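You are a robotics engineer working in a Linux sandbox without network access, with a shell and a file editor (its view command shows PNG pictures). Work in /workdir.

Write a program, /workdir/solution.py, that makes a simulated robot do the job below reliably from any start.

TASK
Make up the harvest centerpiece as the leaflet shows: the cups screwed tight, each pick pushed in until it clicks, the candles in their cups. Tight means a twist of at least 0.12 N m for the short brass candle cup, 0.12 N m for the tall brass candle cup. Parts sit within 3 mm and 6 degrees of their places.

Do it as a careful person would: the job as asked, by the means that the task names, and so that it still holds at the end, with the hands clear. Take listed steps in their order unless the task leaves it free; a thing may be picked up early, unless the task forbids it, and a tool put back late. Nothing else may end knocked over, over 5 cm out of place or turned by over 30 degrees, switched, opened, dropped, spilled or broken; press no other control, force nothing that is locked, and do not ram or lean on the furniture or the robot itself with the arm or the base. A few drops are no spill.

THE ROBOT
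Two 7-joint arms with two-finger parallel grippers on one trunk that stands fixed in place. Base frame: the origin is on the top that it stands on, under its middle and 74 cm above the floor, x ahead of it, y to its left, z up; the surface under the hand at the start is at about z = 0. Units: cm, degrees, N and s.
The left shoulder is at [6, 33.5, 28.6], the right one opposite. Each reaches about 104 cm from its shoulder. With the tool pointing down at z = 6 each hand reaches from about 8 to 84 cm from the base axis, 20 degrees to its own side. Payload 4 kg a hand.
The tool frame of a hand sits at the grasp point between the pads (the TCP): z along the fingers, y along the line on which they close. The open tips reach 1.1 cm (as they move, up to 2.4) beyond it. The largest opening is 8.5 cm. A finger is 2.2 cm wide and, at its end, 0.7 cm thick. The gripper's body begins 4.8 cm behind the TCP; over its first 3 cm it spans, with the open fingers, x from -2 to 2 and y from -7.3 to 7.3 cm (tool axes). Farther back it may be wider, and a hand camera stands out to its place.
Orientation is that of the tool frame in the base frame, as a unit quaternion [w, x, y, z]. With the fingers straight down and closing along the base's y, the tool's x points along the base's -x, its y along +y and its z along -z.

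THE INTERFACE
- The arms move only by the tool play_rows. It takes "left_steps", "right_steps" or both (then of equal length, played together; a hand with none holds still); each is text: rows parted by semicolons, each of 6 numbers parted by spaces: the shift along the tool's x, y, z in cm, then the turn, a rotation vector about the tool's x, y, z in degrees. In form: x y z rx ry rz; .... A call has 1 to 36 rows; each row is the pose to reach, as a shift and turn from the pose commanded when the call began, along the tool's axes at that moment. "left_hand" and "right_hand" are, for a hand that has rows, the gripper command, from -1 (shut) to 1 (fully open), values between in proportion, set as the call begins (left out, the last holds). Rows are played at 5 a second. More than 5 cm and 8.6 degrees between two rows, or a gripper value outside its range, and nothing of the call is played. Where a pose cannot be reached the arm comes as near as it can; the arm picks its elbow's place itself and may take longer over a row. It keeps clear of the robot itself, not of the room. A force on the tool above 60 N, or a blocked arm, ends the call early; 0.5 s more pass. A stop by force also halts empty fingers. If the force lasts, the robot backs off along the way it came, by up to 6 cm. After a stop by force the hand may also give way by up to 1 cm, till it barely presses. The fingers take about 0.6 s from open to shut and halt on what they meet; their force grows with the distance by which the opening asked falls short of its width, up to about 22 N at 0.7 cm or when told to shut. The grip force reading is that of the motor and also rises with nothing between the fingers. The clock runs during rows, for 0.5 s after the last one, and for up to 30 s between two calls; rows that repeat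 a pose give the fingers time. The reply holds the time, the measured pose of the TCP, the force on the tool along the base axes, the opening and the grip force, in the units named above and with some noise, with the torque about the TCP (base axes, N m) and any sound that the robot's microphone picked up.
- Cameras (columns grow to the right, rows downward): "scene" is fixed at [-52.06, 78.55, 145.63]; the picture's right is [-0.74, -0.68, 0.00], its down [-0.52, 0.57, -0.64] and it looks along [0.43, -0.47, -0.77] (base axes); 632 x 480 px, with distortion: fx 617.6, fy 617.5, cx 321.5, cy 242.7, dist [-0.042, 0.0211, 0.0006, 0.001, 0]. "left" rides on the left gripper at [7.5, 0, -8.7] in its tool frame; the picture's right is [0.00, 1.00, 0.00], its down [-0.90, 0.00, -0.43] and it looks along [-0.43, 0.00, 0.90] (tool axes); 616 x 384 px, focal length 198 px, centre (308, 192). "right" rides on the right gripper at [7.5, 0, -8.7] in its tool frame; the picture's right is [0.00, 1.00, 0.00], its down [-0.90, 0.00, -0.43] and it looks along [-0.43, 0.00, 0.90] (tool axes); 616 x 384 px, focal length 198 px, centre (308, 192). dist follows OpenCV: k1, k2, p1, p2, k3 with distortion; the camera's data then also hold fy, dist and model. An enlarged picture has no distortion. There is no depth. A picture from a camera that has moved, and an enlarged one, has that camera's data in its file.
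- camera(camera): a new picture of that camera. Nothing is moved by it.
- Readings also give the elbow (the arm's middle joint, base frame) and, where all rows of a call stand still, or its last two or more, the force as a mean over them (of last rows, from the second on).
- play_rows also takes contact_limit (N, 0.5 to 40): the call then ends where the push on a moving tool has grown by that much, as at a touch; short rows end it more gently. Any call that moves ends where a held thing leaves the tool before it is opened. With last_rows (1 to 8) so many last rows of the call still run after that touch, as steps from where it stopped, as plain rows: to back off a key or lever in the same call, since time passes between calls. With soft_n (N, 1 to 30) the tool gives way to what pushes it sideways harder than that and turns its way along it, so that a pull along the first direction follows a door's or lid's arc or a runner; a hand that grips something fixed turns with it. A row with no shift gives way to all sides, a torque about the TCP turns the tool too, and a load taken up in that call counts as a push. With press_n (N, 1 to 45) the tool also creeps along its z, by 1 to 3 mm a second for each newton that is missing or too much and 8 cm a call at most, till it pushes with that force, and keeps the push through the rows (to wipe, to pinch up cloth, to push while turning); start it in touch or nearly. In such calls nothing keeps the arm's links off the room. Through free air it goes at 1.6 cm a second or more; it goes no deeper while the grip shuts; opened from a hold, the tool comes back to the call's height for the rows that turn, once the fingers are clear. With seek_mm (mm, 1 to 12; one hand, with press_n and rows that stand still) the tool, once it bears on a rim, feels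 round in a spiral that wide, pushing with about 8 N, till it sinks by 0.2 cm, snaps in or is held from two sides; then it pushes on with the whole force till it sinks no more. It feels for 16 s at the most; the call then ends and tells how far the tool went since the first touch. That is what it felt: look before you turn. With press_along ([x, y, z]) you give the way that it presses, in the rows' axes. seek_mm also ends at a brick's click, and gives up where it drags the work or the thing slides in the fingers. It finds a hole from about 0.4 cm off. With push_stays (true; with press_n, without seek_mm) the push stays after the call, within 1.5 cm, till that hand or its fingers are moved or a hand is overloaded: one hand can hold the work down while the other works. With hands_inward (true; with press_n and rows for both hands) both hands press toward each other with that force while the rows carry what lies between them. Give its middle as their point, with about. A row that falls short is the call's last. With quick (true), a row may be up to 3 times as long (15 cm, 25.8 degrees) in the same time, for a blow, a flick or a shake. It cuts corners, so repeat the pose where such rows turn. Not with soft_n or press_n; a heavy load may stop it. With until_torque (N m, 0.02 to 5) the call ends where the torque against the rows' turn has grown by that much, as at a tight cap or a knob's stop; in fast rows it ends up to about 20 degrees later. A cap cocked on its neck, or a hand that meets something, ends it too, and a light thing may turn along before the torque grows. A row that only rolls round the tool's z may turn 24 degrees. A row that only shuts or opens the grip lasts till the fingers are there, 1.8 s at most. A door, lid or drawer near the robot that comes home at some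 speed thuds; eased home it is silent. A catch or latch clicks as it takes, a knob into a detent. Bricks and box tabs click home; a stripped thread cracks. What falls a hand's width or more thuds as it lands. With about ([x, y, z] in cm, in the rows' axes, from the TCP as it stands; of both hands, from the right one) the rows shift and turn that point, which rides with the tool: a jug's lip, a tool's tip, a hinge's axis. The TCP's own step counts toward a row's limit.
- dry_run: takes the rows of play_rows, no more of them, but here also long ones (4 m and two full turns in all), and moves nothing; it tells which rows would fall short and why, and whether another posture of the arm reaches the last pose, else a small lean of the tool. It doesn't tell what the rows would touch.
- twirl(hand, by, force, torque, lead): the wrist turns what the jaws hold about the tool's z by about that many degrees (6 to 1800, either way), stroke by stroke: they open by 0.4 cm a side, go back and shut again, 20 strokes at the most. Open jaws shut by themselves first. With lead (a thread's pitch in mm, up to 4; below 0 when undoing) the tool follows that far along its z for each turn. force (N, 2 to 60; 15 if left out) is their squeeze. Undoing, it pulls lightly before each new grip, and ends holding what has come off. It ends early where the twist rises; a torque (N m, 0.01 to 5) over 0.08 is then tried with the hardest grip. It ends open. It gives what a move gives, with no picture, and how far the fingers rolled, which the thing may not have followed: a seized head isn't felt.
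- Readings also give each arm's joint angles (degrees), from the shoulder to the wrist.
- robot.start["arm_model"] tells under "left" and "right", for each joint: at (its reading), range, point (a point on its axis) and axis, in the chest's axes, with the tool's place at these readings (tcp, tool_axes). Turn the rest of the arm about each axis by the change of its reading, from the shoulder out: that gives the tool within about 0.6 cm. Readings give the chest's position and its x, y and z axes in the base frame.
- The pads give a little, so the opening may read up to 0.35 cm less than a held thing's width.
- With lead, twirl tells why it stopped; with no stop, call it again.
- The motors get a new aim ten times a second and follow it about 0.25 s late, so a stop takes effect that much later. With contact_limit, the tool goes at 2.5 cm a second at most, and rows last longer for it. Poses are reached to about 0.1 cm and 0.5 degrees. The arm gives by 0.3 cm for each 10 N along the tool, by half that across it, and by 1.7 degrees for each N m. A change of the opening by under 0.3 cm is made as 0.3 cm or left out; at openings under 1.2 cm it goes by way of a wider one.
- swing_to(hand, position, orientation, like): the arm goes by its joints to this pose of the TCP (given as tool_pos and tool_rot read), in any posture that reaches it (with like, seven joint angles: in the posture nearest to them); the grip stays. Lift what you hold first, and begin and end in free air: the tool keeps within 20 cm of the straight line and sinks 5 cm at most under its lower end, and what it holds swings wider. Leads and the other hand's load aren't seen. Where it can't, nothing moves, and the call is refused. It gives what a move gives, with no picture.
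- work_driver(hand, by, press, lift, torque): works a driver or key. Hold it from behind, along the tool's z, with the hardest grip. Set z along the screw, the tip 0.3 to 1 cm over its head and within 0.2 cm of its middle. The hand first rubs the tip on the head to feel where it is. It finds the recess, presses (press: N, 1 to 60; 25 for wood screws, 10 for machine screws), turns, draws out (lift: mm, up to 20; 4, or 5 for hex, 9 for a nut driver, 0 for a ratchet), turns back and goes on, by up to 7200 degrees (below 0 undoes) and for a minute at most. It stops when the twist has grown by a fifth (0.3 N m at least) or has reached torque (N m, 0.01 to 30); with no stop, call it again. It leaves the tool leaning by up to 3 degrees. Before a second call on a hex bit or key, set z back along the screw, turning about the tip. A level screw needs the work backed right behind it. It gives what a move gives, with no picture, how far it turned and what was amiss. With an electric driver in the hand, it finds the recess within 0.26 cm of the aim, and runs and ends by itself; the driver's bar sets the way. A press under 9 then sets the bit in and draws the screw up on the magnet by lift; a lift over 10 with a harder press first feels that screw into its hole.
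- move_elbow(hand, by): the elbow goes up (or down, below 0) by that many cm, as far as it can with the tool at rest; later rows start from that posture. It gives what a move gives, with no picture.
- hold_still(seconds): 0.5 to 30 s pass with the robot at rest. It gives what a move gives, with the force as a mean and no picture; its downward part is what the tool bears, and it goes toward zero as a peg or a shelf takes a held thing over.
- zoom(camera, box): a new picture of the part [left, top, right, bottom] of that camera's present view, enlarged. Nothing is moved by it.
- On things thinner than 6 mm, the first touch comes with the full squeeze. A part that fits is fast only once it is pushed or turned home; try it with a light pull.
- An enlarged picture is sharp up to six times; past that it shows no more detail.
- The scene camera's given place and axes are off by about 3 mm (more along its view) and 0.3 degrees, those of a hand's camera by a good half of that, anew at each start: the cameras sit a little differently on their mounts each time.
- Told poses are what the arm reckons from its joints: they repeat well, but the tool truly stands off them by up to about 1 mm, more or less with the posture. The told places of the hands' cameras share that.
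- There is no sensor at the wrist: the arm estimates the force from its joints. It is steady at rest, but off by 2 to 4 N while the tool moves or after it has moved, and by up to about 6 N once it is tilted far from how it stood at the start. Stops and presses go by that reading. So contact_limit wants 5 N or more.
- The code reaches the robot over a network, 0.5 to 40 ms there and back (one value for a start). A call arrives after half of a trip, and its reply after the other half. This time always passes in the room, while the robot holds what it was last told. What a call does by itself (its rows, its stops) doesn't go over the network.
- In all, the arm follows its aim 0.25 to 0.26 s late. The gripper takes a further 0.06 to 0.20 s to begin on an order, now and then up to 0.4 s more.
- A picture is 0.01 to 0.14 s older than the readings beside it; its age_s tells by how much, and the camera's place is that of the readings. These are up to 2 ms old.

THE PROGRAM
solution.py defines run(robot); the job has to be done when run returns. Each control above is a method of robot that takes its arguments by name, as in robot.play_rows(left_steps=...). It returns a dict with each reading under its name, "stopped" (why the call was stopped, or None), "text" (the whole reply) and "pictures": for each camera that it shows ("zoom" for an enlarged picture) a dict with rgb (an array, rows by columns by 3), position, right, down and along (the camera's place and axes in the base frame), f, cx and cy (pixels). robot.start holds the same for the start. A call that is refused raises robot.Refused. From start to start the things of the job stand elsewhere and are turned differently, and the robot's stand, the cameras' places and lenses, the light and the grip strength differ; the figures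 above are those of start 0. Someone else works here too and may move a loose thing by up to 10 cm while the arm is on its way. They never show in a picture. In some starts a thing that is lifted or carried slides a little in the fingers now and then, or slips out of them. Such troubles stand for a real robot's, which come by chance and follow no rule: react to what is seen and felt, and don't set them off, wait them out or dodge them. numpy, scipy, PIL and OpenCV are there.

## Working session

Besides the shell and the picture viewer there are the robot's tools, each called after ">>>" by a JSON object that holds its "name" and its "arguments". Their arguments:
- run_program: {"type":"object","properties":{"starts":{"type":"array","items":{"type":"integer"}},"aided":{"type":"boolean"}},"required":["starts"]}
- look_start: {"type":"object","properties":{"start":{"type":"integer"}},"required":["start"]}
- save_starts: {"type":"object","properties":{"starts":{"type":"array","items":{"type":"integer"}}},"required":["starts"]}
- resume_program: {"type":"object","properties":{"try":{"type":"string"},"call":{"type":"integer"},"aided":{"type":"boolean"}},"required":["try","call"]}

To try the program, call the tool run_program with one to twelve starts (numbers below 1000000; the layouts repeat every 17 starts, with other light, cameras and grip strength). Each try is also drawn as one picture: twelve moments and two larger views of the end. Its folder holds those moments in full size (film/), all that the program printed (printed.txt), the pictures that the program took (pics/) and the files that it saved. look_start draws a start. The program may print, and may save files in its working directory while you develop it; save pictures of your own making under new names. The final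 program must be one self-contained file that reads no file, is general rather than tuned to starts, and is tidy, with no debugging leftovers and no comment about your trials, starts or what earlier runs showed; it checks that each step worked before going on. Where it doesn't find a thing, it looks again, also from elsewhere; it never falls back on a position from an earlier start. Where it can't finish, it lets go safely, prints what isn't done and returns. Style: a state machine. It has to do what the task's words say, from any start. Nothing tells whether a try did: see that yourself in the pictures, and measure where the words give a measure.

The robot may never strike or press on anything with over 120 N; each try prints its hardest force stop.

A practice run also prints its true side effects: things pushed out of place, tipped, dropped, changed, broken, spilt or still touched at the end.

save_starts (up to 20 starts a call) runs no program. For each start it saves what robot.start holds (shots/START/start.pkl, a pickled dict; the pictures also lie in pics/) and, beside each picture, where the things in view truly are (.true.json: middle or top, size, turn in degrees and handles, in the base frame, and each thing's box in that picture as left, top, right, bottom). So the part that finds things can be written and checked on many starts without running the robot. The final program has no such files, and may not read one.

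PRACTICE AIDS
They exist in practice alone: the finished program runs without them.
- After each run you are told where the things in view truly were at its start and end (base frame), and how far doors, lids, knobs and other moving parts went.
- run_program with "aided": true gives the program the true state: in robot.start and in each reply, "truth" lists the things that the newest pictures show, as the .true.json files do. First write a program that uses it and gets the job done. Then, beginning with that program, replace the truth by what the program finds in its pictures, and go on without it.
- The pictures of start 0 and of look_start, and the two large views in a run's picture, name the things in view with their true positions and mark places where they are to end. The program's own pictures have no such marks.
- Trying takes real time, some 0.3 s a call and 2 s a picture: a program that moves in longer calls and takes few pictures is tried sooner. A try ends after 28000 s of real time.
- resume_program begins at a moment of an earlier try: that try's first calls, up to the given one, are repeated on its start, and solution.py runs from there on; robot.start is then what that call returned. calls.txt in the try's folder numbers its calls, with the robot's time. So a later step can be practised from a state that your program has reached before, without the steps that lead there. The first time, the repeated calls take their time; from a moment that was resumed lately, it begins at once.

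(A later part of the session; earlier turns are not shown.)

```bash
cd /workdir; cat src/50_view.py src/51_edges.py
```

```text
# ---------------------------------------------------------------- pictures

# Each colour is a line of (log red/green, log green/blue), counted from the table's grey, and a spread round it.
COLOURS = {"grey": ([(-0.03, -0.06), (0.015, 0.03)], 0.03), "cream": ([(0.06, 0.13), (0.13, 0.28)], 0.025),
           "wood": ([(0.15, 0.19), (0.27, 0.43)], 0.03), "brown": ([(0.24, 0.17), (0.34, 0.42)], 0.035),
           "gold": ([(0.19, 0.55), (0.26, 1.2), (0.42, 2.1), (0.66, 1.6)], 0.075),
           "orange": ([(0.64, 0.55), (0.8, 1.15)], 0.08), "red": ([(0.32, 0.03), (0.98, 0.12)], 0.065),
           "purple": ([(0.35, -0.35), (0.75, -0.65)], 0.1), "green": ([(-0.1, 0.3), (-0.17, 1.0)], 0.075)}
CHROMA_STEPS = np.arange(-1.28, 2.56, 0.01)


def colour_tables():
    """For each colour, how surely each chroma belongs to it."""
    grid = np.stack(np.meshgrid(CHROMA_STEPS, CHROMA_STEPS, indexing="ij"), axis=-1)
    likeness = {}
    for name, (line, spread) in COLOURS.items():
        line = np.array(line)
        gap = np.min([rod_distance(grid, a, b) for a, b in zip(line, line[1:])], axis=0)
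        likeness[name] = (1 + (gap / spread) ** 2 / 6) ** -4
    total = sum(likeness.values()) + 1e-3
    return {name: np.float32(like / total) for name, like in likeness.items()}


COLOUR_TABLES = colour_tables()


def blur(image, sigma):
    return cv2.GaussianBlur(np.asarray(image, np.float32), (0, 0), sigma)


def lookup(image, pixels):
    """The image's values at any array of pixel places."""
    flat = pixels.reshape(-1, 2).astype(np.float32)
    padded = np.zeros((-(-len(flat) // 256) * 256, 2), np.float32)
    padded[:len(flat)] = flat
    values = cv2.remap(image, padded.reshape(-1, 256, 2), None, cv2.INTER_LINEAR, borderMode=cv2.BORDER_REPLICATE)
    return values.reshape(len(padded), -1)[:len(flat)].reshape(pixels.shape[:-1] + image.shape[2:])


class Eye:
    """A hand camera, with what has been learnt of its mounting and its colour cast."""
    PLACE = np.array([7.5, 0, -8.7])
    AXES = np.column_stack([[0, 1, 0], unit([-0.903, 0, -0.43]), unit([-0.43, 0, 0.903])])

    def __init__(self, arm):
        self.arm = arm
        self.error = np.zeros(6)    # shift and turn in its own axes
        self.calibrated, self.grey = False, None
        picture = arm.robot.start["pictures"][arm.side]
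        self.f, self.size = picture["f"], np.array(picture["rgb"].shape[1::-1])

    def picture(self):
        return View(self.arm.call("camera", camera=self.arm.side)["pictures"][self.arm.side], self)

    def zoom(self, middle, share):
        """An enlarged picture of that share of the view's width and height, round a pixel."""
        half = self.size / 2 * np.clip(share, 0.25, 0.98)
        middle = np.clip(middle, half, self.size - half)
        box = np.r_[middle - half, middle + half].tolist()
        return View(self.arm.call("zoom", camera=self.arm.side, box=box)["pictures"]["zoom"], self)

    def look_at(self, points, margin):
        """An enlarged picture that holds the points with a margin round them."""
        rays = ((np.atleast_2d(points) - self.arm.place) @ self.arm.axes - self.PLACE) @ self.AXES
        low = self.f * ((rays[:, :2] - margin) / rays[:, 2:]).min(axis=0)
        high = self.f * ((rays[:, :2] + margin) / rays[:, 2:]).max(axis=0)
        return self.zoom((self.size + low + high) / 2, ((high - low) / self.size).max())

    def balance(self, views):
        """Take the commonest colour of the table top as grey."""
        grid = plane(np.arange(0, 45, 1.5), np.arange(-40, 60, 1.5))
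        samples = [view.sample(view.chroma, grid)[view.sees(grid)] for view in views]
        self.grey = np.median(np.concatenate(samples), axis=0)

    def blockers(self):
        """The parts of the robot that can be in the way of its view."""
        arm = self.arm
        tip, half = finger_reach(arm.opening), arm.opening / 2
        boxes = [((0, 0, -10), (3.6, 4.5, 3.4))]
        for s in (-1, 1):
            boxes += [((0, s * (half + 0.7), tip - 1.9), (1.15, 0.7, 1.95)),
                      ((0, s * (half * 0.4 + 4.9), tip - 6.7), (2, 3.9 - half * 0.35, 3.3))]
        joints = arm.chain.forward(arm.joints)[2][0]
        return POST + body(arm.other.chain, arm.other.joints) + column(arm.chain) + Space(
            rods=[(joints[1], joints[3], 5.5)],
            boxes=[(arm.place + arm.axes @ centre, arm.axes, np.array(size)) for centre, size in boxes])


class View:
    """One picture and the geometry that goes with it."""

    def __init__(self, picture, eye):
        self.eye, self.blockers = eye, eye.blockers()
        self.rgb = np.asarray(picture["rgb"], np.float32)
        self.f, self.centre = picture["f"], np.array([picture["cx"], picture["cy"]]) - 0.5
        self.told_place = np.array(picture["position"], float)
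        self.told_axes = np.column_stack([picture["right"], picture["down"], picture["along"]])
        logs = np.log(blur(self.rgb, 0.9) + 4)
        self.chroma = logs[..., :2] - logs[..., 1:]
        self.shade = np.log(self.rgb.mean(axis=2) + 8)
        self.softened_images = {}

    @property
    def place(self):
        return self.told_place + self.told_axes @ self.eye.error[:3]

    @property
    def axes(self):
        return self.told_axes @ Rotation.from_rotvec(self.eye.error[3:], degrees=True).as_matrix()

    def project(self, points):
        rel = (points - self.place) @ self.axes
        return self.centre + self.f * rel[..., :2] / np.maximum(rel[..., 2:], 0.01)

    def scale(self, point):
        """Pixels to a centimetre at that point."""
        return self.f / np.linalg.norm(point - self.place, axis=-1)

    def sees(self, points, more=Space()):
        """Which points lie in the picture with nothing in front of them."""
        pixels = self.project(points)
        seen = ((pixels > 1) & (pixels < np.array(self.rgb.shape[1::-1]) - 2)).all(axis=-1)
        seen[seen] = ~(self.blockers + more).crossed(self.place, points[seen])
        return seen

    def clear(self):
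        """1 for the pixels in which the robot does not show, else 0."""
        height, width = self.shade.shape
        rays = plane(np.arange(2, width, 4), np.arange(2, height, 4), self.f) - [*self.centre, 0]
        seen = self.sees(self.place + 50 * unit(rays) @ self.axes.T)
        return cv2.resize(np.float32(ndimage.binary_erosion(seen, iterations=2)).T, (width, height))

    def share(self, colour):
        """For each pixel, how surely it has the colour."""
        index = np.clip(np.rint((self.chroma - self.eye.grey - CHROMA_STEPS[0]) * 100), 0, len(CHROMA_STEPS) - 1)
        return COLOUR_TABLES[colour][tuple(np.moveaxis(index.astype(int), -1, 0))]

    def softened(self, colour, sigma):
        """The picture, with the colour's share as a fourth channel, blurred by about sigma pixels."""
        step = round(3 * np.log2(sigma))
        if (colour, step) not in self.softened_images:
            self.softened_images[colour, step] = blur(np.dstack([self.rgb, self.share(colour)]), 2 ** (step / 3))
        return self.softened_images[colour, step]

    def sample(self, image, points):
        return lookup(image, self.project(points))


def blend(views, images, points, seen=None):
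    """The mean of what the views show at the points, over those that see each."""
    seen = np.array([view.sees(points) for view in views]) if seen is None else seen
    values = np.array([view.sample(image, points) for view, image in zip(views, images)])
    return (values * seen).sum(axis=0) / np.maximum(seen.sum(axis=0), 1)


# ---------------------------------------------------------------- fitting outlines to pictures

def contour(part, camera):
    """The short stretches of a part's outline as seen from a point: starts, ends and outward directions."""
    heights, radii = part.kind.profile
    frame = upright_frame(part.axis)
    eye = (camera - part.foot) @ frame
    ring = spin(UP, np.degrees(np.arctan2(eye[1], eye[0])) + np.linspace(0, 360, 41))[:, :, 0]
    mesh = radii[:, None, None] * ring + heights[:, None, None] * UP
    normals = unit(np.cross(mesh[:-1, 1:] - mesh[1:, :-1], mesh[1:, 1:] - mesh[:-1, :-1]))
    facing = ((eye - mesh[:-1, :-1]) * normals).sum(axis=-1) > 0
    rising, level = facing[:, 1:] != facing[:, :-1], facing[1:] != facing[:-1]
    stretches = np.concatenate([
        [mesh[:-1, 1:-1][rising], mesh[1:, 1:-1][rising], (normals[:, 1:] + normals[:, :-1])[rising]],
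        [mesh[1:-1, :-1][level], mesh[1:-1, 1:][level], (normals[1:] + normals[:-1])[level]]], axis=1)
    rays = stretches[:2].mean(axis=0) + np.geomspace(0.2, 8, 20)[:, None, None] * unit(eye - stretches[0])
    solid = np.interp(rays[..., 2], *np.transpose(part.kind.outline), left=0, right=0)
    stretches = stretches[:, (np.linalg.norm(rays[..., :2], axis=-1) > solid - 0.03).all(axis=0)]
    for height, radius in part.kind.rings if eye[2] > part.kind.height else ():
        circle = radius * ring + height * UP
        outward = ring[1:] if radius > part.kind.radius - 0.1 else -ring[1:]
        stretches = np.concatenate([stretches, [circle[:-1], circle[1:], outward]], axis=1)
    return stretches @ frame.T + np.multiply.outer([1, 1, 0], part.foot)[:, None]


class Edges:
    """Places at which a view ought to show an edge with a colour on its inner side."""

    def __init__(self, view, stretches, colour, hiding, roughness=0.0):
        starts, ends, outward = stretches
        way = view.project(ends) - view.project(starts)
        seen = view.sees((starts + ends) / 2, hiding) & (np.linalg.norm(way, axis=1) > 1e-3)
        self.view, self.colour, self.roughness = view, colour, roughness
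        self.points, way, outward = (starts + ends)[seen] / 2, way[seen], outward[seen]
        self.lengths = np.linalg.norm(way, axis=1) / view.scale(self.points)
        across = unit(way[:, ::-1] * [1, -1])
        sense = ((view.project(self.points + 0.01 * outward) - view.project(self.points)) * across).sum(axis=1)
        self.across = across * np.sign(sense)[:, None]

    def lengths_across(self, way):
        """The lengths, each counted as far as a shift that way moves its edge in the picture."""
        moves = self.view.project(self.points + 0.1 * way) - self.view.project(self.points)
        return self.lengths * np.abs((moves * self.across).sum(axis=1)) / 0.1 / self.view.scale(self.points)

    def evidence(self, points, width):
        """The contrast, and the step in the colour's share, across each edge if it lay at these points."""
        sigma = max(0.8, max(width, self.roughness) * self.view.scale(self.points.mean(axis=0)))
        image, pixels = self.view.softened(self.colour, sigma), self.view.project(points)
        inner, outer = (lookup(image, pixels + side * sigma * self.across) for side in (-1.3, 1.3))
        step = inner - outer
        return np.sqrt(np.linalg.norm(step[..., :3], axis=-1) / ((inner + outer)[..., 1] + 40)), step[..., 3]


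def part_edges(views, part, hiding):
    found = []
    for view in views:
        stretches = contour(part, view.place)
        heights = (stretches[:2].mean(axis=0) - part.foot) @ part.axis
        for low, high, colour, roughness in part.kind.zones:
            zone = (heights > low - 0.01) & (heights < high)
            found.append(Edges(view, stretches[:, zone], colour, hiding, roughness))
    return [edges for edges in found if len(edges.points)]


def settle(edges, pivot, axes, spread, coarse, fine):
    """The shift and the turn about a pivot that lay the edges best on their pictures.

    `spread` tells how far they are likely to be off along and about the axes.  Motions are sampled
    ever closer round the best one, while the edges are sharpened from `coarse` to `fine`.
    """
    basis = (np.kron(np.eye(2), axes) * spread).T[np.flatnonzero(spread)]
    dice, best, shape = np.random.default_rng(0), np.zeros(len(basis)), 1.3 * np.eye(len(basis))
    for width in [coarse, *np.geomspace(coarse, fine, 2 + len(basis)), fine, fine]:
        tries = best + np.vstack([0 * best, dice.normal(size=(50 * len(basis), len(basis))) @ shape])
        motions = tries @ basis
        turns = Rotation.from_rotvec(-motions[:, 3:], degrees=True).as_matrix()
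        scores = -0.3 * np.log1p(tries ** 2).sum(axis=1)
        for e in edges:
            moved = (e.points - pivot) @ turns + pivot + motions[:, None, :3]
            scores += sum(e.evidence(moved, width)) @ e.lengths * (0.5 if e.roughness else 1)
        elite = tries[np.argsort(-scores)[:len(tries) // 8]]
        best = elite[0]
        shape = np.linalg.qr(np.vstack([(elite - best) / np.sqrt(len(elite)), 0.3 * shape]), mode="r")
    return (best @ basis)[:3], Rotation.from_rotvec((best @ basis)[3:], degrees=True).as_matrix()


def match(edges, width=0.1):
    """The mean contrast and the mean colour step along the edges; both fade where little of them is seen."""
    length = sum(e.lengths.sum() for e in edges)
    return sum((np.array(e.evidence(e.points, width)) @ e.lengths for e in edges), np.zeros(2)) / max(length, 4)


def filling(views, part, shifts=0):
    """How much of its colour the views show in a part's body, for each of the shifts of that part."""
    kind = part.kind
    heights = np.linspace(*kind.body, 8)[1:-1]
    ring = spin(UP, np.arange(0, 360, 90))[:, :, 0] @ upright_frame(part.axis).T
    inside = part.at(heights) + 0.6 * kind.radius_at(heights)[:, None] * ring[:, None]
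    return blend(views, [view.share(kind.colour) for view in views], inside + shifts).mean(axis=(-2, -1))


def fit_sag(views, part, hiding):
    """How far a part has sunk in the fingers, judged by the edges that move with it."""
    def score(sag):
        edges = part_edges(views, Part(part.kind, part.foot - sag * UP, part.axis), hiding)
        weights = [e.lengths_across(UP) for e in edges]
        total = sum(np.dot([1, 0.5], e.evidence(e.points, 0.1)) @ w for e, w in zip(edges, weights))
        return total / max(sum(w.sum() for w in weights), 1.5) - 0.02 * abs(sag)

    return max(np.arange(-1, 3.3, 0.2), key=score)


def fit_part(views, part, hiding, spread, coarse, fine=0.03, axes=np.eye(3)):
    """The part, moved to where its outline fits the views best."""
    pivot = part.at(part.kind.grip)
    shift, turn = settle(part_edges(views, part, hiding), pivot, axes, spread, coarse, fine)
    return Part(part.kind, pivot + shift + turn @ (part.foot - pivot), turn @ part.axis)
```

```bash
cd /workdir; cat src/52_fixtures.py src/54_survey.py src/56_sight.py
```

```text
# ---------------------------------------------------------------- finding the leaflet, the board and the holders

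TABLE_XS, TABLE_YS = np.arange(-7, 63, 0.5), np.arange(-62, 85, 0.5)
EYELETS = np.array([(seat.u, seat.v, BOARD_TOP) for seat in SEATS if seat.kind.family == "pick"])


def find_leaflet(views):
    """The leaning plane on which the views agree about a print, slid along till its dark photograph fits."""
    prints = [np.clip(blur(view.shade, 1.5) - blur(view.shade, 5), -0.12, 0.12) * view.clear() for view in views]
    darks = [np.clip(np.median(view.shade) - view.shade, 0, 0.8) for view in views]

    def face(pose, across, up):
        local = plane(across, up) @ spin([1, 0, 0], 60).T - [0, LEAFLET_SIZE[1] / 2, 0]
        return Leaflet(LEAFLET_SIZE, pose).point(local)

    def agreement(pose):
        points = face(pose, np.arange(-21, 22.0), np.arange(0.5, 30))
        values = np.array([view.sample(image, points) for view, image in zip(views, prints)])
        return (values.sum(axis=0) ** 2 - (values ** 2).sum(axis=0)).sum()

    def photograph(pose):
        inside, beside = (blend(views, darks, face(pose, across, np.arange(3, 8.0))).mean()
                          for across in (np.arange(2, 19.5), [-1.5, -0.5, 0.5, 20.5, 21.5, 22.5]))
        return inside - beside

    pose = max((np.array([x, y, turn]) for x in np.arange(40, 62.0) for y in (-5, 10, 25)
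                for turn in np.arange(-120, -59, 2.5)), key=agreement)
    for reach in (35, 4):
        along = np.append(spin(UP, pose[2])[:2, 0], 0)
        pose = max(pose + np.outer(np.arange(-reach, reach, 0.7), along), key=photograph)
        pose = max((pose + [x, 0, turn] for x in np.arange(-2.5, 2.6, 0.5) for turn in range(-4, 5)), key=agreement)
    return Leaflet(LEAFLET_SIZE, pose)


def find_block(inside, around, size):
    """The rectangle of that size with most of one table map inside it and of another round it, and its score."""
    best = (None, -np.inf)
    reach = np.ceil(np.hypot(*size[:2]) / 2) + 2
    offsets = plane(*[np.arange(-reach, reach + 0.1, 0.5)] * 2)
    for turn in np.arange(-180, 0, min(50 / max(size[:2]), 15)):
        beyond = (np.abs(offsets @ spin(UP, turn))[..., :2] - np.array(size[:2]) / 2).max(axis=-1)
        core, ring = np.clip(0.5 - beyond * 2, 0, 1), 1.0 * ((beyond > 0.4) & (beyond < 2))
        score = sum(cv2.filter2D(np.float32(image), -1, mask / mask.sum(), borderType=cv2.BORDER_CONSTANT)
                    for image, mask in ((inside, core), (around, ring))) - 1
        i, j = np.unravel_index(np.argmax(score), score.shape)
        if score[i, j] > best[1]:
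            best = Block(size, np.array([TABLE_XS[i], TABLE_YS[j], turn])), score[i, j]
    return best


def hole_likeness(view, pixels_per_cm):
    """High where a small dark spot lies in a brighter ring."""
    return blur(view.shade, 0.55 * pixels_per_cm) - blur(view.shade, 0.17 * pixels_per_cm)


def turn_board(views, board):
    """Settle the rough board on its eyelets, which also tell its front from its back."""
    xs = np.arange(-21, 21, 0.15)
    grid = board.point(plane(xs, xs[70:-70], EYELETS[0, 2]))
    likeness = blend(views, [hole_likeness(view, view.scale(board.point([0, 0, 3]))) for view in views], grid)
    likeness = np.float32(np.minimum(likeness, 0.3))
    shifts = plane(np.arange(-2.5, 2.5, 0.12), np.arange(-1.5, 1.5, 0.12)).reshape(-1, 1, 3)
    best = (-np.inf, None)
    for turn in np.add.outer([0, 180], np.arange(-4, 4.1, 0.5)).ravel():
        local = (shifts + EYELETS @ spin(UP, turn).T)[..., :2]
        scores = lookup(likeness, (local - [xs[0], xs[70]])[..., ::-1] / 0.15).mean(axis=1)
        k = np.argmax(scores)
        if scores[k] > best[0]:
            best = scores[k], np.array([*board.point(shifts[k, 0])[:2], board.pose[2] + turn])
    return Block(BOARD_SIZE, best[1])


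def eyelet_pixels(view, board):
    """The eyelets that the view shows, with the pixel at the middle of each hole."""
    found = []
    offsets = plane(*[np.arange(-1.2, 1.21, 0.04)] * 2)
    for local in EYELETS[view.sees(board.point(EYELETS))]:
        points = board.point(local + offsets)
        patch = view.sample(view.shade, points)
        likeness = (blur(patch, 12) - blur(patch, 4)) * (np.linalg.norm(offsets, axis=-1) < 0.75)
        peak = np.unravel_index(np.argmax(likeness), patch.shape)
        middle = offsets[peak]
        for _ in range(3):
            radius = np.linalg.norm(offsets - middle, axis=-1)
            dark, ring = patch[radius < 0.15].mean(), np.percentile(patch[(radius > 0.45) & (radius < 0.6)], 20)
            weight = np.clip((ring - patch) / max(ring - dark, 0.05) * 2.5 - 0.75, 0, 1) * (radius < 0.52)
            middle = np.tensordot(weight, offsets, 2) / max(weight.sum(), 1e-6)
        if ring - dark > 0.3:
            found.append((local, view.project(board.point(local + middle))))
    return found


def calibrate_eye(eye, views, board):
    """Fit the camera's mounting and the board's pose to the eyelets seen with the hand rolled different ways."""
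    sightings = [(view, local, pixel) for view in views for local, pixel in eyelet_pixels(view, board)]
    if len(sightings) < 10:
        raise Trouble("the board's eyelets are not seen")

    def misses(values):
        board.pose, eye.error = values[:3], values[3:]
        pixels = np.array([view.project(board.point(local)) - pixel for view, local, pixel in sightings])
        return np.r_[pixels.ravel() / 0.3, eye.error / 0.2]

    fit = least_squares(misses, np.r_[board.pose, np.zeros(6)], loss="soft_l1", f_scale=1.5, diff_step=1e-5)
    if np.median(np.abs(misses(fit.x)[:-6])) > 2:
        eye.error = np.zeros(6)
        raise Trouble("the eyelets do not fit the board")
    eye.calibrated = True


# ---------------------------------------------------------------- finding everything on the table

class Survey:
    """Reads the scene from views that were taken high over the table from several places."""

    def __init__(self, views, scene):
        self.views, self.scene = views, scene
        self.close = [view for view in views if view.f > 1.5 * view.eye.f]
        if scene.leaflet is None:
            scene.leaflet = find_leaflet([view for view in views if view not in self.close])
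        self.seen = np.array([view.sees(plane(TABLE_XS, TABLE_YS, 2.8), scene.leaflet.screen()) for view in views])
        self.count = self.seen.sum(axis=0)

    def map(self, colour, height):
        """How much of the colour the views show at that height over each point of the table."""
        shares = [view.share(colour) for view in self.views]
        return blend(self.views, shares, plane(TABLE_XS, TABLE_YS, height), self.seen)

    def find_blocks(self):
        scene = self.scene
        grey, wood = self.map("grey", 2.8), self.map("wood", 2.8)
        coloured, grey = (1 - grey) * (self.count > 0), np.where(self.count > 0, grey, 0.5)
        board, score = find_block(coloured - 0.7 * wood, grey, BOARD_SIZE)
        if score < 0.4:
            raise Trouble("the board is not seen")
        if scene.board is not None:
            board.pose[2] += 180 * np.round((scene.board.pose[2] - board.pose[2]) / 180)
        if scene.board is None or (np.abs(board.pose - scene.board.pose) > [1.2, 1.2, 3]).any():
            scene.board = board
        free = board.space().distance(plane(TABLE_XS, TABLE_YS)) > 0
        for family, (size, _) in HOLDERS.items():
            holder, score = find_block((wood + coloured) / 2 * free, grey, size)
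            if score > 0.35:
                scene.holders[family] = holder
                free &= holder.space().distance(plane(TABLE_XS, TABLE_YS)) > 0

    def shows(self, part):
        """How much of its colour the views show near a part, and the part shifted to where that is most."""
        shifts = plane(*[np.arange(-1.6, 1.7, 0.4)] * 2).reshape(-1, 3)
        scores = filling(self.views, part, shifts[:, None, None])
        weights = np.exp(30 * (scores - scores.max()))
        return scores.max(), Part(part.kind, part.foot + weights @ shifts / weights.sum())

    def blobs(self, kind, level, size):
        """The likeliest places for something of the kind's colour and of that size that rests at that level."""
        space, points = self.scene.space(), plane(TABLE_XS, TABLE_YS, level + size[2])
        share = self.map(kind.colour, level + size[2]) * self.count / (self.count + 1)
        share *= (space.distance(points) > 0) & (space.distance(points - size[2] * UP) < 2.5)
        for _ in range(5):
            block, score = find_block(share, 1 - share, size)
            if score < 0.25:
                return
            share *= block.space().distance(points * [1, 1, 0]) > 1
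            yield block

    def standing(self, kind):
        """Guesses at where parts of a kind stand, each with how well it fits."""
        scene = self.scene
        berths = scene.slots(kind.family)
        if self.views[0].eye.calibrated:
            berths += [scene.berth(seat) for seat in SEATS if seat.kind is kind and seat not in scene.seated]
        for berth in berths:
            yield self.shows(Part(kind, berth.foot + berth.play * UP))
        if kind.family == "cup":
            for blob in self.blobs(kind, 0, (3, 3, 2.5)):
                yield self.fitted(Part(kind, blob.point([0, 0, 0])), (0.7, 0.7, 0, 0, 0, 0))

    def lying(self, kind):
        """Guesses at where parts of a kind lie, on the table or on a block."""
        low, high = kind.body
        for level in (0, BOARD_TOP):
            for blob in self.blobs(kind, level, (high - low, 2 * kind.radius, kind.radius)):
                middle = blob.point([0, 0, level + kind.radius])
                turns = np.arange(0, 360, 180 if kind.family == "candle" else 45)
                axes = unit(spin(UP, blob.pose[2] + turns) @ [1, 0, 0.2 if kind.family == "pick" else 0])
                parts = [Part(kind, middle - axis * (low + high) / 2, axis) for axis in axes]
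                part = max((self.fitted(part, (0.7, 0.7, 0.3, 8, 8, 12)) for part in parts), key=lambda f: f[0])[1]
                yield self.fitted(part, (0.4, 0.4, 0.3, 4, 4, 5))

    def fitted(self, part, spread):
        hiding = self.scene.screens()
        part = fit_part(self.views, part, hiding, spread, 0.5, 0.15)
        return match(part_edges(self.views, part, hiding), 0.15).sum(), part

    def find_parts(self, in_hand):
        """Check the candles, then find the parts that are neither seated nor in a hand, the surest first."""
        scene = self.scene
        scene.seated = [seat for seat in scene.seated
                        if seat.kind.family != "candle" or self.shows(scene.placed(seat))[0] > 0.3]
        scene.loose = []
        missing = Counter(seat.kind for seat in SEATS if seat not in scene.seated) - Counter(in_hand)
        for guesses in (self.standing, self.lying):
            rated = [(score - 0.1 * scene.doubts(part), part) for kind in +missing for score, part in guesses(kind)]
            for score, part in sorted(rated, key=lambda guess: -guess[0]):
                if score > 0.63 and missing[part.kind] > 0 and scene.has_room_for(part):
                    scene.loose.append(part)
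                    missing[part.kind] -= 1


# ---------------------------------------------------------------- looking, for each step of the job

class Sight:
    """Takes pictures with the hand cameras and keeps the scene up to date with them."""

    def __init__(self, arms, scene):
        self.scene = scene
        self.eyes = {arm: Eye(arm) for arm in arms}

    def overview(self, arm):
        eye = self.eyes[arm]
        views = [eye.picture(), eye.zoom(eye.size * [0.5, 0.4], 0.5)]
        load = [(arm.place + arm.axes @ ball[:3], ball[3] + 0.4) for ball in arm.load]
        for view in views:
            view.blockers += Space(rods=[(centre, centre, radius) for centre, radius in load])
        return views

    def read_table(self, views, in_hand):
        for eye in self.eyes.values():
            if eye.grey is None:
                eye.balance([view for view in views if view.eye is eye])
        survey = Survey(views, self.scene)
        survey.find_blocks()
        survey.find_parts(in_hand)

    def calibrated(self, arm):
        return self.eyes[arm].calibrated

    def board_view(self, arm):
        return self.eyes[arm].look_at(self.scene.board.point(EYELETS), 3)

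    def calibrate(self, arm, views):
        self.scene.board = turn_board(views, self.scene.board)
        calibrate_eye(self.eyes[arm], views, self.scene.board)

    def view_of(self, arm, part, margin):
        return self.eyes[arm].look_at(part.at([0.5, part.kind.height - 0.5]), margin)

    def locate(self, arm, part):
        """Measure from close by where a loose part is."""
        views, hiding = [self.view_of(arm, part, 3.5)], self.scene.screens(part)
        spread = (0.6, 0.6, 0, 0, 0, 0) if part.upright else (0.5, 0.5, 0.2, 3, 3, 6)
        found = fit_part(views, part, hiding, spread, 0.25)
        if match(part_edges(views, found, hiding))[1] < 0.2:
            self.scene.refuted.append(part)
            raise Trouble(f"the {part.kind.name} is no longer where it was")
        part.foot, part.axis = found.foot, found.axis

    def sag(self, arm, hold):
        part = hold.part(arm.place, arm.axes)
        return fit_sag([self.view_of(arm, part, 3)], part, self.scene.screens())

    def held(self, arm, hold, doubtful):
        """Measure how far a part has slid in the fingers, and in case of doubt also how it has tilted."""
        part = hold.part(arm.place, arm.axes)
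        views, hiding = [self.view_of(arm, part, 2.5)], self.scene.screens()
        part.foot = part.foot - fit_sag(views, part, hiding) * UP
        across = unit(np.cross(arm.axes[:, 1], part.axis))
        axes = np.column_stack([across, np.cross(part.axis, across), part.axis])
        found = fit_part(views, part, hiding, (0.2 * doubtful, 0, 0.2, 0, 2 * doubtful, 0), 0.15, axes=axes)
        if filling(views, found) < 0.3:
            raise Trouble(f"the {hold.kind.name} is not seen in the fingers")
        return Hold.of(found, arm.place, arm.axes)

    def measure_board(self, arm, seat, hold):
        """Settle the board on its empty eyelets and its cups round a seat."""
        scene, board = self.scene, self.scene.board
        mouth = board.point([seat.u, seat.v, seat.mouth])
        views = [self.eyes[arm].look_at(mouth, 7)]
        in_hand = hold.part(arm.place, arm.axes).screen()

        def marks():
            edges = []
            for other in SEATS:
                if other.kind.family == "cup" and other in scene.seated:
                    edges += part_edges(views, scene.placed(other), scene.screens(other) + in_hand)
                elif other.kind.family == "pick" and other not in scene.seated:
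                    eyelet = Part(EYELET, board.point([other.u, other.v, BOARD_TOP]))
                    edges += part_edges(views, eyelet, scene.screens() + in_hand)
            return edges

        before = board.pose
        shift, turn = settle(marks(), mouth, np.eye(3), (0.3, 0.3, 0, 0, 0, 1), 0.15, 0.03)
        middle = mouth + shift + turn @ (board.point([0, 0, 0]) - mouth)
        board.pose = np.array([*middle[:2], before[2] + Rotation.from_matrix(turn).as_rotvec(degrees=True)[2]])
        if match(marks(), 0.05)[0] < 0.3:
            board.pose = before
            raise Trouble("the board is no longer where it was")

    def confirm(self, arm, seat):
        """Make sure that a part stands in its seat, upright and all the way down."""
        part = self.scene.placed(seat)
        views, hiding = [self.view_of(arm, part, 3)], self.scene.screens(seat)
        found = fit_part(views, part, hiding, (0.06, 0.06, 0.3, 1, 1, 0), 0.15)
        if match(part_edges(views, found, hiding))[1] < 0.2:
            raise Trouble(f"the {seat.kind.name} is not seen in its seat")
        if not -0.55 < found.foot[2] - seat.floor < 0.35 or angle_between(found.axis, UP) > 6:
            raise Trouble(f"the {seat.kind.name} does not sit right")
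```

```bash
cd /workdir; cat src/80_job.py
```

```text
# ---------------------------------------------------------------- the state machine

class State(Enum):
    SURVEY = auto()
    CHOOSE = auto()
    NUDGE = auto()
    APPROACH = auto()
    GRASP = auto()
    LIFT = auto()
    CARRY = auto()
    AIM = auto()
    ENTER = auto()
    SCREW = auto()
    UNSCREW = auto()
    CLICK = auto()
    PUSH = auto()
    STAND = auto()
    CHECK = auto()
    RECOVER = auto()
    LET_GO = auto()
    FINISH = auto()


# Places, headings and leans from which the hand cameras together see the whole table.
LOOKOUTS = {"left": (((24, 50, 35), 170, 0), ((36, 26, 38), -170, -30), ((26, 20, 35), -120, 0)),
            "right": (((24, 2, 35), 150, 0), ((38, -7, 38), -170, -30), ((28, -23, 35), -150, 0))}
TWIST = 0.22            # N m, safely over the 0.12 that counts as tight
TAPS, CATCH = 25, 0.22  # how often to tap for a hole, and how near to it a tap has to come
TRIES_IN_TURN, TRIES_PER_SEAT, TRIES_PER_HOLD, TRIES_IN_ALL = 7, 12, 5, 36


class Job:
    """Each state is a method that does one step, checks it and names the next state."""

    def __init__(self, robot):
        self.arms = Arm.pair(robot)
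        self.scene = Scene()
        self.planner = Planner(self.arms, self.scene)
        self.sight = Sight(self.arms, self.scene)
        self.plan, self.hold, self.put = Plan(), None, None
        self.troubles, self.fumbles, self.failed = Counter(), 0, None
        self.surveyed = self.doubtful = False

    def run(self):
        state = State.SURVEY
        while state is not None:
            try:
                state = getattr(self, state.name.lower())()
            except Trouble as trouble:
                self.note(trouble)
                self.failed, state = state, State.RECOVER

    # ------------------------------------------------------------ shared by the states

    @property
    def arm(self):
        return self.plan.arm

    @property
    def berth(self):
        return self.plan.rest or self.scene.berth(self.plan.seat)

    @property
    def held(self):
        return self.hold.part(self.arm.place, self.arm.axes)

    def note(self, trouble):
        print(trouble)
        self.troubles[self.plan.seat] += 1
        self.fumbles += 1

    def space(self, arm):
        return self.scene.space() + body(arm.other.chain, arm.other.joints)

    def park(self, arm):
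        goal = np.append(PARKED[:6], np.clip(arm.joints[6], -120, 120))
        if np.abs(goal - arm.joints).max() > 3:
            arm.swing(goal, self.space(arm))

    def reach(self, stance):
        """Bring the hand to the top of a stance's way down."""
        if np.isinf(stance.cost):
            raise Trouble(f"no arm has room to go on with the {self.plan.seat.kind.name}")
        self.park(self.arm.other)
        self.arm.reach(stance.top, stance.axes, self.space(self.arm))

    def take_hold(self, hold):
        self.hold, self.arm.clicked = hold, False
        self.arm.load = [tuple(ball) for ball in Part(hold.kind, hold.foot, hold.axis).balls()] if hold else ()

    def gripping(self, kind):
        return 0.6 * kind.width < self.arm.opening < kind.width + 0.6

    def check_grip(self):
        if not self.gripping(self.hold.kind):
            raise Trouble(f"the {self.hold.kind.name} has left the fingers")

    def measure_hold(self):
        self.check_grip()
        self.take_hold(self.sight.held(self.arm, self.hold, self.doubtful or self.fumbles > 0))

    def press(self, force, **options):
        return self.arm.move(rest=6, press_n=force, press_along=list(self.arm.axes.T @ -UP), **options)

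    def entered(self):
        berth = self.berth
        return self.held.foot[2] < (berth.mouth + berth.foot[2] + berth.play) / 2

    def tap(self, aim):
        """Lower the held part toward a place of the hand, and press lightly if it stops on the way."""
        arm, berth, axes = self.arm, self.berth, self.put.axes
        arm.go(aim + (berth.mouth + 0.6 - berth.foot[2]) * UP, axes, within=0.06, step=0.6, contact_limit=10)
        arm.move(aim + (berth.play - 0.15) * UP, axes, step=0.3, contact_limit=7)
        if not self.entered():
            self.press(9)
        self.check_grip()

    def release(self):
        """Open the fingers, note where the part stays and draw the hand up."""
        arm, plan = self.arm, self.plan
        arm.fingers(self.hold.kind.width + LET_GO_BY)
        if plan.rest:
            self.scene.loose.append(Part(self.hold.kind, plan.rest.foot))
        else:
            self.scene.seated.append(plan.seat)
        self.take_hold(None)
        arm.go(arm.place + self.put.rise * UP, within=0.5, step=1)

    def fastening(self):
        if self.plan.rest:
            return State.STAND
        return {"cup": State.SCREW, "pick": State.CLICK, "candle": State.STAND}[self.hold.kind.family]

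    def open_seats(self):
        """The seats of the earliest leaflet picture that is not yet done; a stubborn one waits for its family."""
        def turn(seat):
            return list(PLAY).index(seat.kind.family), self.troubles[seat] >= TRIES_IN_TURN, seat.stage

        cups = [seat.u for seat in self.scene.seated if seat.kind.family == "cup"]
        empty = [seat for seat in SEATS if seat not in self.scene.seated and self.troubles[seat] < TRIES_PER_SEAT
                 and (seat.kind.family != "candle" or seat.u in cups)]
        return [seat for seat in empty if turn(seat) == min(map(turn, empty))]

    def lookouts(self, arm):
        """Postures for a survey; after repeated troubles they are shifted and turned, each time differently."""
        again = max(self.troubles[self.plan.seat] - 1, 0)
        shift, turn = spin(UP, 137 * again) @ [6, 0, 0], 35 * (-1) ** again
        for place, heading, lean in LOOKOUTS[arm.side]:
            shares = np.array([1, 0.5, 0]) * (again > 0)
            q, room = arm.chain.inverse(place + np.outer(shares, shift), attitude(heading + shares * turn, lean))
            yield from q[(room > 3) & (arm.gaps(q, self.space(arm)) > 0.5)][:1]

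    def calibrate(self, arm):
        """Roll the camera round over the board to learn how it sits on the hand."""
        self.park(arm.other)
        spots = self.scene.board.point([(u, v, 21) for u in (0, -4, 4, 8) for v in (0, 4)])
        postures = [arm.chain.inverse(spot, attitude(0))[0][0] for spot in spots]
        rolls = [np.array([np.append(q[:6], roll) for roll in (-100, 0, 100)]) for q in postures]
        rolls = max(rolls, key=lambda q: min(arm.gaps(q, self.space(arm)).min(), 3, (143 - q[0, 3]) / 2))
        views = []
        for posture in sorted(rolls, key=lambda q: -q[6] * arm.joints[6]):
            arm.swing(posture, self.space(arm))
            views.append(self.sight.board_view(arm))
        self.sight.calibrate(arm, views)

    # ------------------------------------------------------------ the states

    def survey(self):
        """Look over the whole table with both hand cameras."""
        views = []
        for arm in self.arms if self.scene.board is None else ():
            arm.go(np.append(arm.place[:2], max(arm.place[2], 34)), within=2, step=4)
        for arm in self.arms:
            self.park(arm.other)
            for posture in self.lookouts(arm):
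                arm.swing(posture, self.space(arm))
                if not arm.load and arm.opening < 8:
                    arm.fingers(8.5)
                views += self.sight.overview(arm)
        self.sight.read_table(views, [self.hold.kind] if self.hold else [])
        for arm in self.arms[::-1]:
            if not self.sight.calibrated(arm):
                self.calibrate(arm)
        self.surveyed = True
        return State.CARRY if self.hold else State.CHOOSE

    def choose(self):
        seats = self.open_seats()
        if not seats:
            self.plan = Plan()
            return State.FINISH if self.surveyed else State.SURVEY
        self.plan, self.surveyed = self.planner.choose(seats), False
        if np.isinf(self.plan.cost):
            raise Trouble(f"no {self.plan.seat.kind.name} is seen within reach")
        return State.APPROACH if self.plan.shove is None else State.NUDGE

    def nudge(self):
        """Push a part that the fingers don't get round into the open, and look for it anew."""
        arm, start, shove = self.arm, self.plan.take, self.plan.shove
        arm.fingers(0)
        self.reach(start)
        arm.go(start.place, start.axes, step=0.5, contact_limit=8)
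        arm.move(start.place + shove, start.axes, step=0.6, contact_limit=8)
        arm.move(arm.place - 0.5 * unit(shove))
        self.note(f"the {self.plan.part.kind.name} had to be pushed into the open")
        return State.SURVEY

    def approach(self):
        """Hover over the part and measure where it is now."""
        part, take = self.plan.part, self.plan.take
        self.arm.fingers(take.opening)
        self.reach(take)
        before = Part(part.kind, part.foot, part.axis)
        self.sight.locate(self.arm, part)
        if np.abs(part.balls() - before.balls()).max() > 1.0:
            self.note(f"the {part.kind.name} is not quite where it seemed to be")
            return State.CHOOSE
        carried_along(take, before, part)
        return State.GRASP

    def grasp(self):
        arm, part, take = self.arm, self.plan.part, self.plan.take
        arm.go(take.top, take.axes, within=0.15)
        touched = arm.move(take.place, take.axes, step=0.5, contact_limit=12)["stopped"]
        if np.linalg.norm(arm.place - take.place) > 0.6:
            raise Trouble(f"the fingers do not get down to the {part.kind.name}")
        arm.go(arm.place + 0.3 * UP if touched else take.place, take.axes, within=0.1)
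        arm.fingers(0)
        if not self.gripping(part.kind):
            self.scene.refuted.append(part)
            raise Trouble(f"the fingers did not close on the {part.kind.name}")
        self.scene.take(part)
        self.take_hold(Hold.of(part, arm.place, arm.axes).centred())
        half_in = self.berth.holds(part)
        self.put, self.fumbles, self.doubtful = take, 0, half_in or not part.upright
        return self.fastening() if half_in and self.berth.play else State.LIFT

    def lift(self):
        self.arm.go(self.arm.place + self.put.rise * UP, within=0.5, step=1)
        self.check_grip()
        return State.CARRY

    def carry(self):
        """Take the part to its berth; if it won't go there as it is held, to a rest or back to the table."""
        self.measure_hold()
        self.put = self.planner.placing(self.arm, self.hold, self.berth)
        if np.isinf(self.put.cost) or self.fumbles == TRIES_PER_HOLD - 2:
            self.note(f"the {self.hold.kind.name} needs a new grip")
            rests = self.planner.rests(self.hold.kind, self.arm.place)
            self.plan.rest, self.put = self.planner.resting(self.arm, self.hold, rests)
            if np.isinf(self.put.cost):
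                return State.LET_GO
        self.reach(self.put)
        return State.AIM

    def aim(self):
        """Measure the held part and its seat, and line them up."""
        arm, put = self.arm, self.put
        self.measure_hold()
        if not self.plan.rest:
            self.sight.measure_board(arm, self.plan.seat, self.hold)
        place, axes = self.hold.standing(self.berth.foot, arm.axes)
        if np.linalg.norm((place - put.place)[:2]) > 2:
            raise Trouble(f"the {self.hold.kind.name} has turned in the fingers")
        put.place, put.axes = place, axes
        return State.ENTER

    def enter(self):
        """Lower the part through the mouth; where it stops on the rim, tap round for the hole."""
        arm, berth, put, kind = self.arm, self.berth, self.put, self.hold.kind
        aims = put.place + plane(*[np.linspace(-1.2, 1.2, 49)] * 2).reshape(-1, 3)
        # The fingers centre a part along the line on which they close, so it is likelier to be off across it.
        chance = (1 + (((aims - put.place) @ put.axes / [0.25, 0.2, 0.25]) ** 2).sum(axis=1)) ** -1.5
        for _ in range(TAPS):
            self.tap(aims[np.argmax(chance)])
            if self.entered():
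                break
            if self.sight.sag(arm, self.hold) > 0.7:
                raise Trouble(f"the {kind.name} has slid in the fingers")
            chance *= 1 - 0.95 * np.exp(-(np.linalg.norm((aims - arm.place)[:, :2], axis=1) / CATCH) ** 4)
            arm.move(arm.place + 0.7 * UP)
        else:
            raise Trouble(f"the {kind.name} does not go in")
        off_axis = np.linalg.norm((arm.place - berth.foot)[:2]) > 0.2 or angle_between(arm.axes[:, 2], -UP) > 2
        if berth.threaded and (off_axis or arm.place[2] > self.held.at(kind.grip + 0.8)[2]):
            # The hand has to hold the cup well and on its own axis, so the cup is left on its stud and taken anew.
            self.plan.rest = Berth(berth.foot + berth.play * UP, berth.mouth)
        return self.fastening()

    def screw(self):
        """Turn the cup down its stud till the twist rises, then try the twist once more."""
        arm, kind, rolled = self.arm, self.hold.kind, 0.0
        self.press(5)
        while rolled < 1.7 * THREAD_ANGLE:
            reply = arm.call("twirl", hand=arm.side, by=1300, force=20, torque=TWIST, lead=PITCH)
            turn = abs(reply["fingers rolled"])
            rolled += turn
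            if arm.opening < 1:
                raise Trouble(f"the {kind.name} has come off its stud")
            if turn < 45:
                if rolled < 0.85 * THREAD_ANGLE or "twist" not in (reply["stopped"] or ""):
                    break
                self.release()
                return State.CHECK
        raise Trouble(f"the {kind.name} is not tight after {rolled:.0f} degrees")

    def unscrew(self):
        """Turn a cup that would not come tight off its stud again."""
        arm, kind = self.arm, self.hold.kind
        for _ in range(3):
            arm.call("twirl", hand=arm.side, by=-1300, force=30, lead=-PITCH)
            if self.gripping(kind):
                return State.LIFT
        raise Trouble(f"the {kind.name} does not come off its stud")

    def click(self):
        """Push the pick in, harder and harder, till it is heard to click or slides in the fingers."""
        arm = self.arm
        for force in (10, 14, 18, 21):
            if not arm.clicked and self.held.foot[2] > self.berth.foot[2] - 0.6:
                self.press(force)
        clicked = arm.clicked
        self.press(8)
        self.release()
        return State.CHECK if clicked else State.PUSH

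    def push(self):
        """Press a stiff pick home from above with shut fingers."""
        plan = self.planner.pushing(self.plan.seat)
        self.plan, stance = plan, plan.take
        self.reach(stance)
        self.arm.fingers(0)
        self.arm.move(stance.place, stance.axes, step=0.3, contact_limit=7)
        for force in (20, 28, 36, 45):
            if not self.arm.clicked and self.arm.place[2] > stance.place[2] - 1.2:
                self.press(force)
        self.arm.go(stance.top, stance.axes, within=0.5, step=1)
        self.arm.fingers(6)
        return State.CHECK

    def stand(self):
        self.press(6)
        if not -0.9 < self.held.foot[2] - self.berth.foot[2] < 0.55:
            raise Trouble(f"the {self.hold.kind.name} does not come to stand")
        self.release()
        return State.CHECK

    def check(self):
        """Look at the part that was just let go."""
        if self.plan.rest:
            self.sight.locate(self.arm, self.scene.loose[-1])
        else:
            self.sight.confirm(self.arm, self.plan.seat)
        return State.CHOOSE

    def recover(self):
        """Get clear after a trouble.  What is still in the fingers stays there."""
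        arm, seat = self.arm, self.plan.seat
        worn_out = sum(self.troubles.values()) > TRIES_IN_ALL or self.troubles[None] > 3
        if self.failed is State.SCREW and arm.opening > 1 and not worn_out:
            return State.UNSCREW
        if self.hold and not self.gripping(self.hold.kind):
            self.take_hold(None)
        if self.failed in (State.PUSH, State.CHECK) and seat in self.scene.seated and not self.plan.rest:
            self.scene.seated.remove(seat)
        if arm and arm.place[2] < 25:
            with suppress(Trouble):
                if self.failed is State.GRASP:
                    arm.fingers(self.plan.take.opening)
                arm.move(arm.place + 5 * UP, step=1)
        if self.hold and (worn_out or self.fumbles >= TRIES_PER_HOLD):
            return State.LET_GO
        if worn_out:
            return State.FINISH
        return State.CARRY if self.hold and self.failed in (State.ENTER, State.STAND) else State.SURVEY

    def let_go(self):
        """Lower a part that can't be placed onto a free spot of the table, and leave it there."""
        arm, hold = self.arm, self.hold
        with suppress(Trouble):
            self.reach(self.planner.putting_down(arm, hold))
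        self.take_hold(None)
        for _ in range(4):
            if arm.move(arm.place - 20 * UP, step=0.6, contact_limit=8)["stopped"]:
                break
        arm.fingers(hold.kind.width + OPEN_BY)
        raise Trouble(f"the {hold.kind.name} was put down on the table")

    def finish(self):
        for arm in self.arms:
            with suppress(Trouble):
                self.park(arm)
        missing = [seat.kind.name for seat in SEATS if seat not in self.scene.seated]
        print("not done: " + ", ".join(missing) if missing else "the centerpiece is done")


def run(robot):
    Job(robot).run()
```

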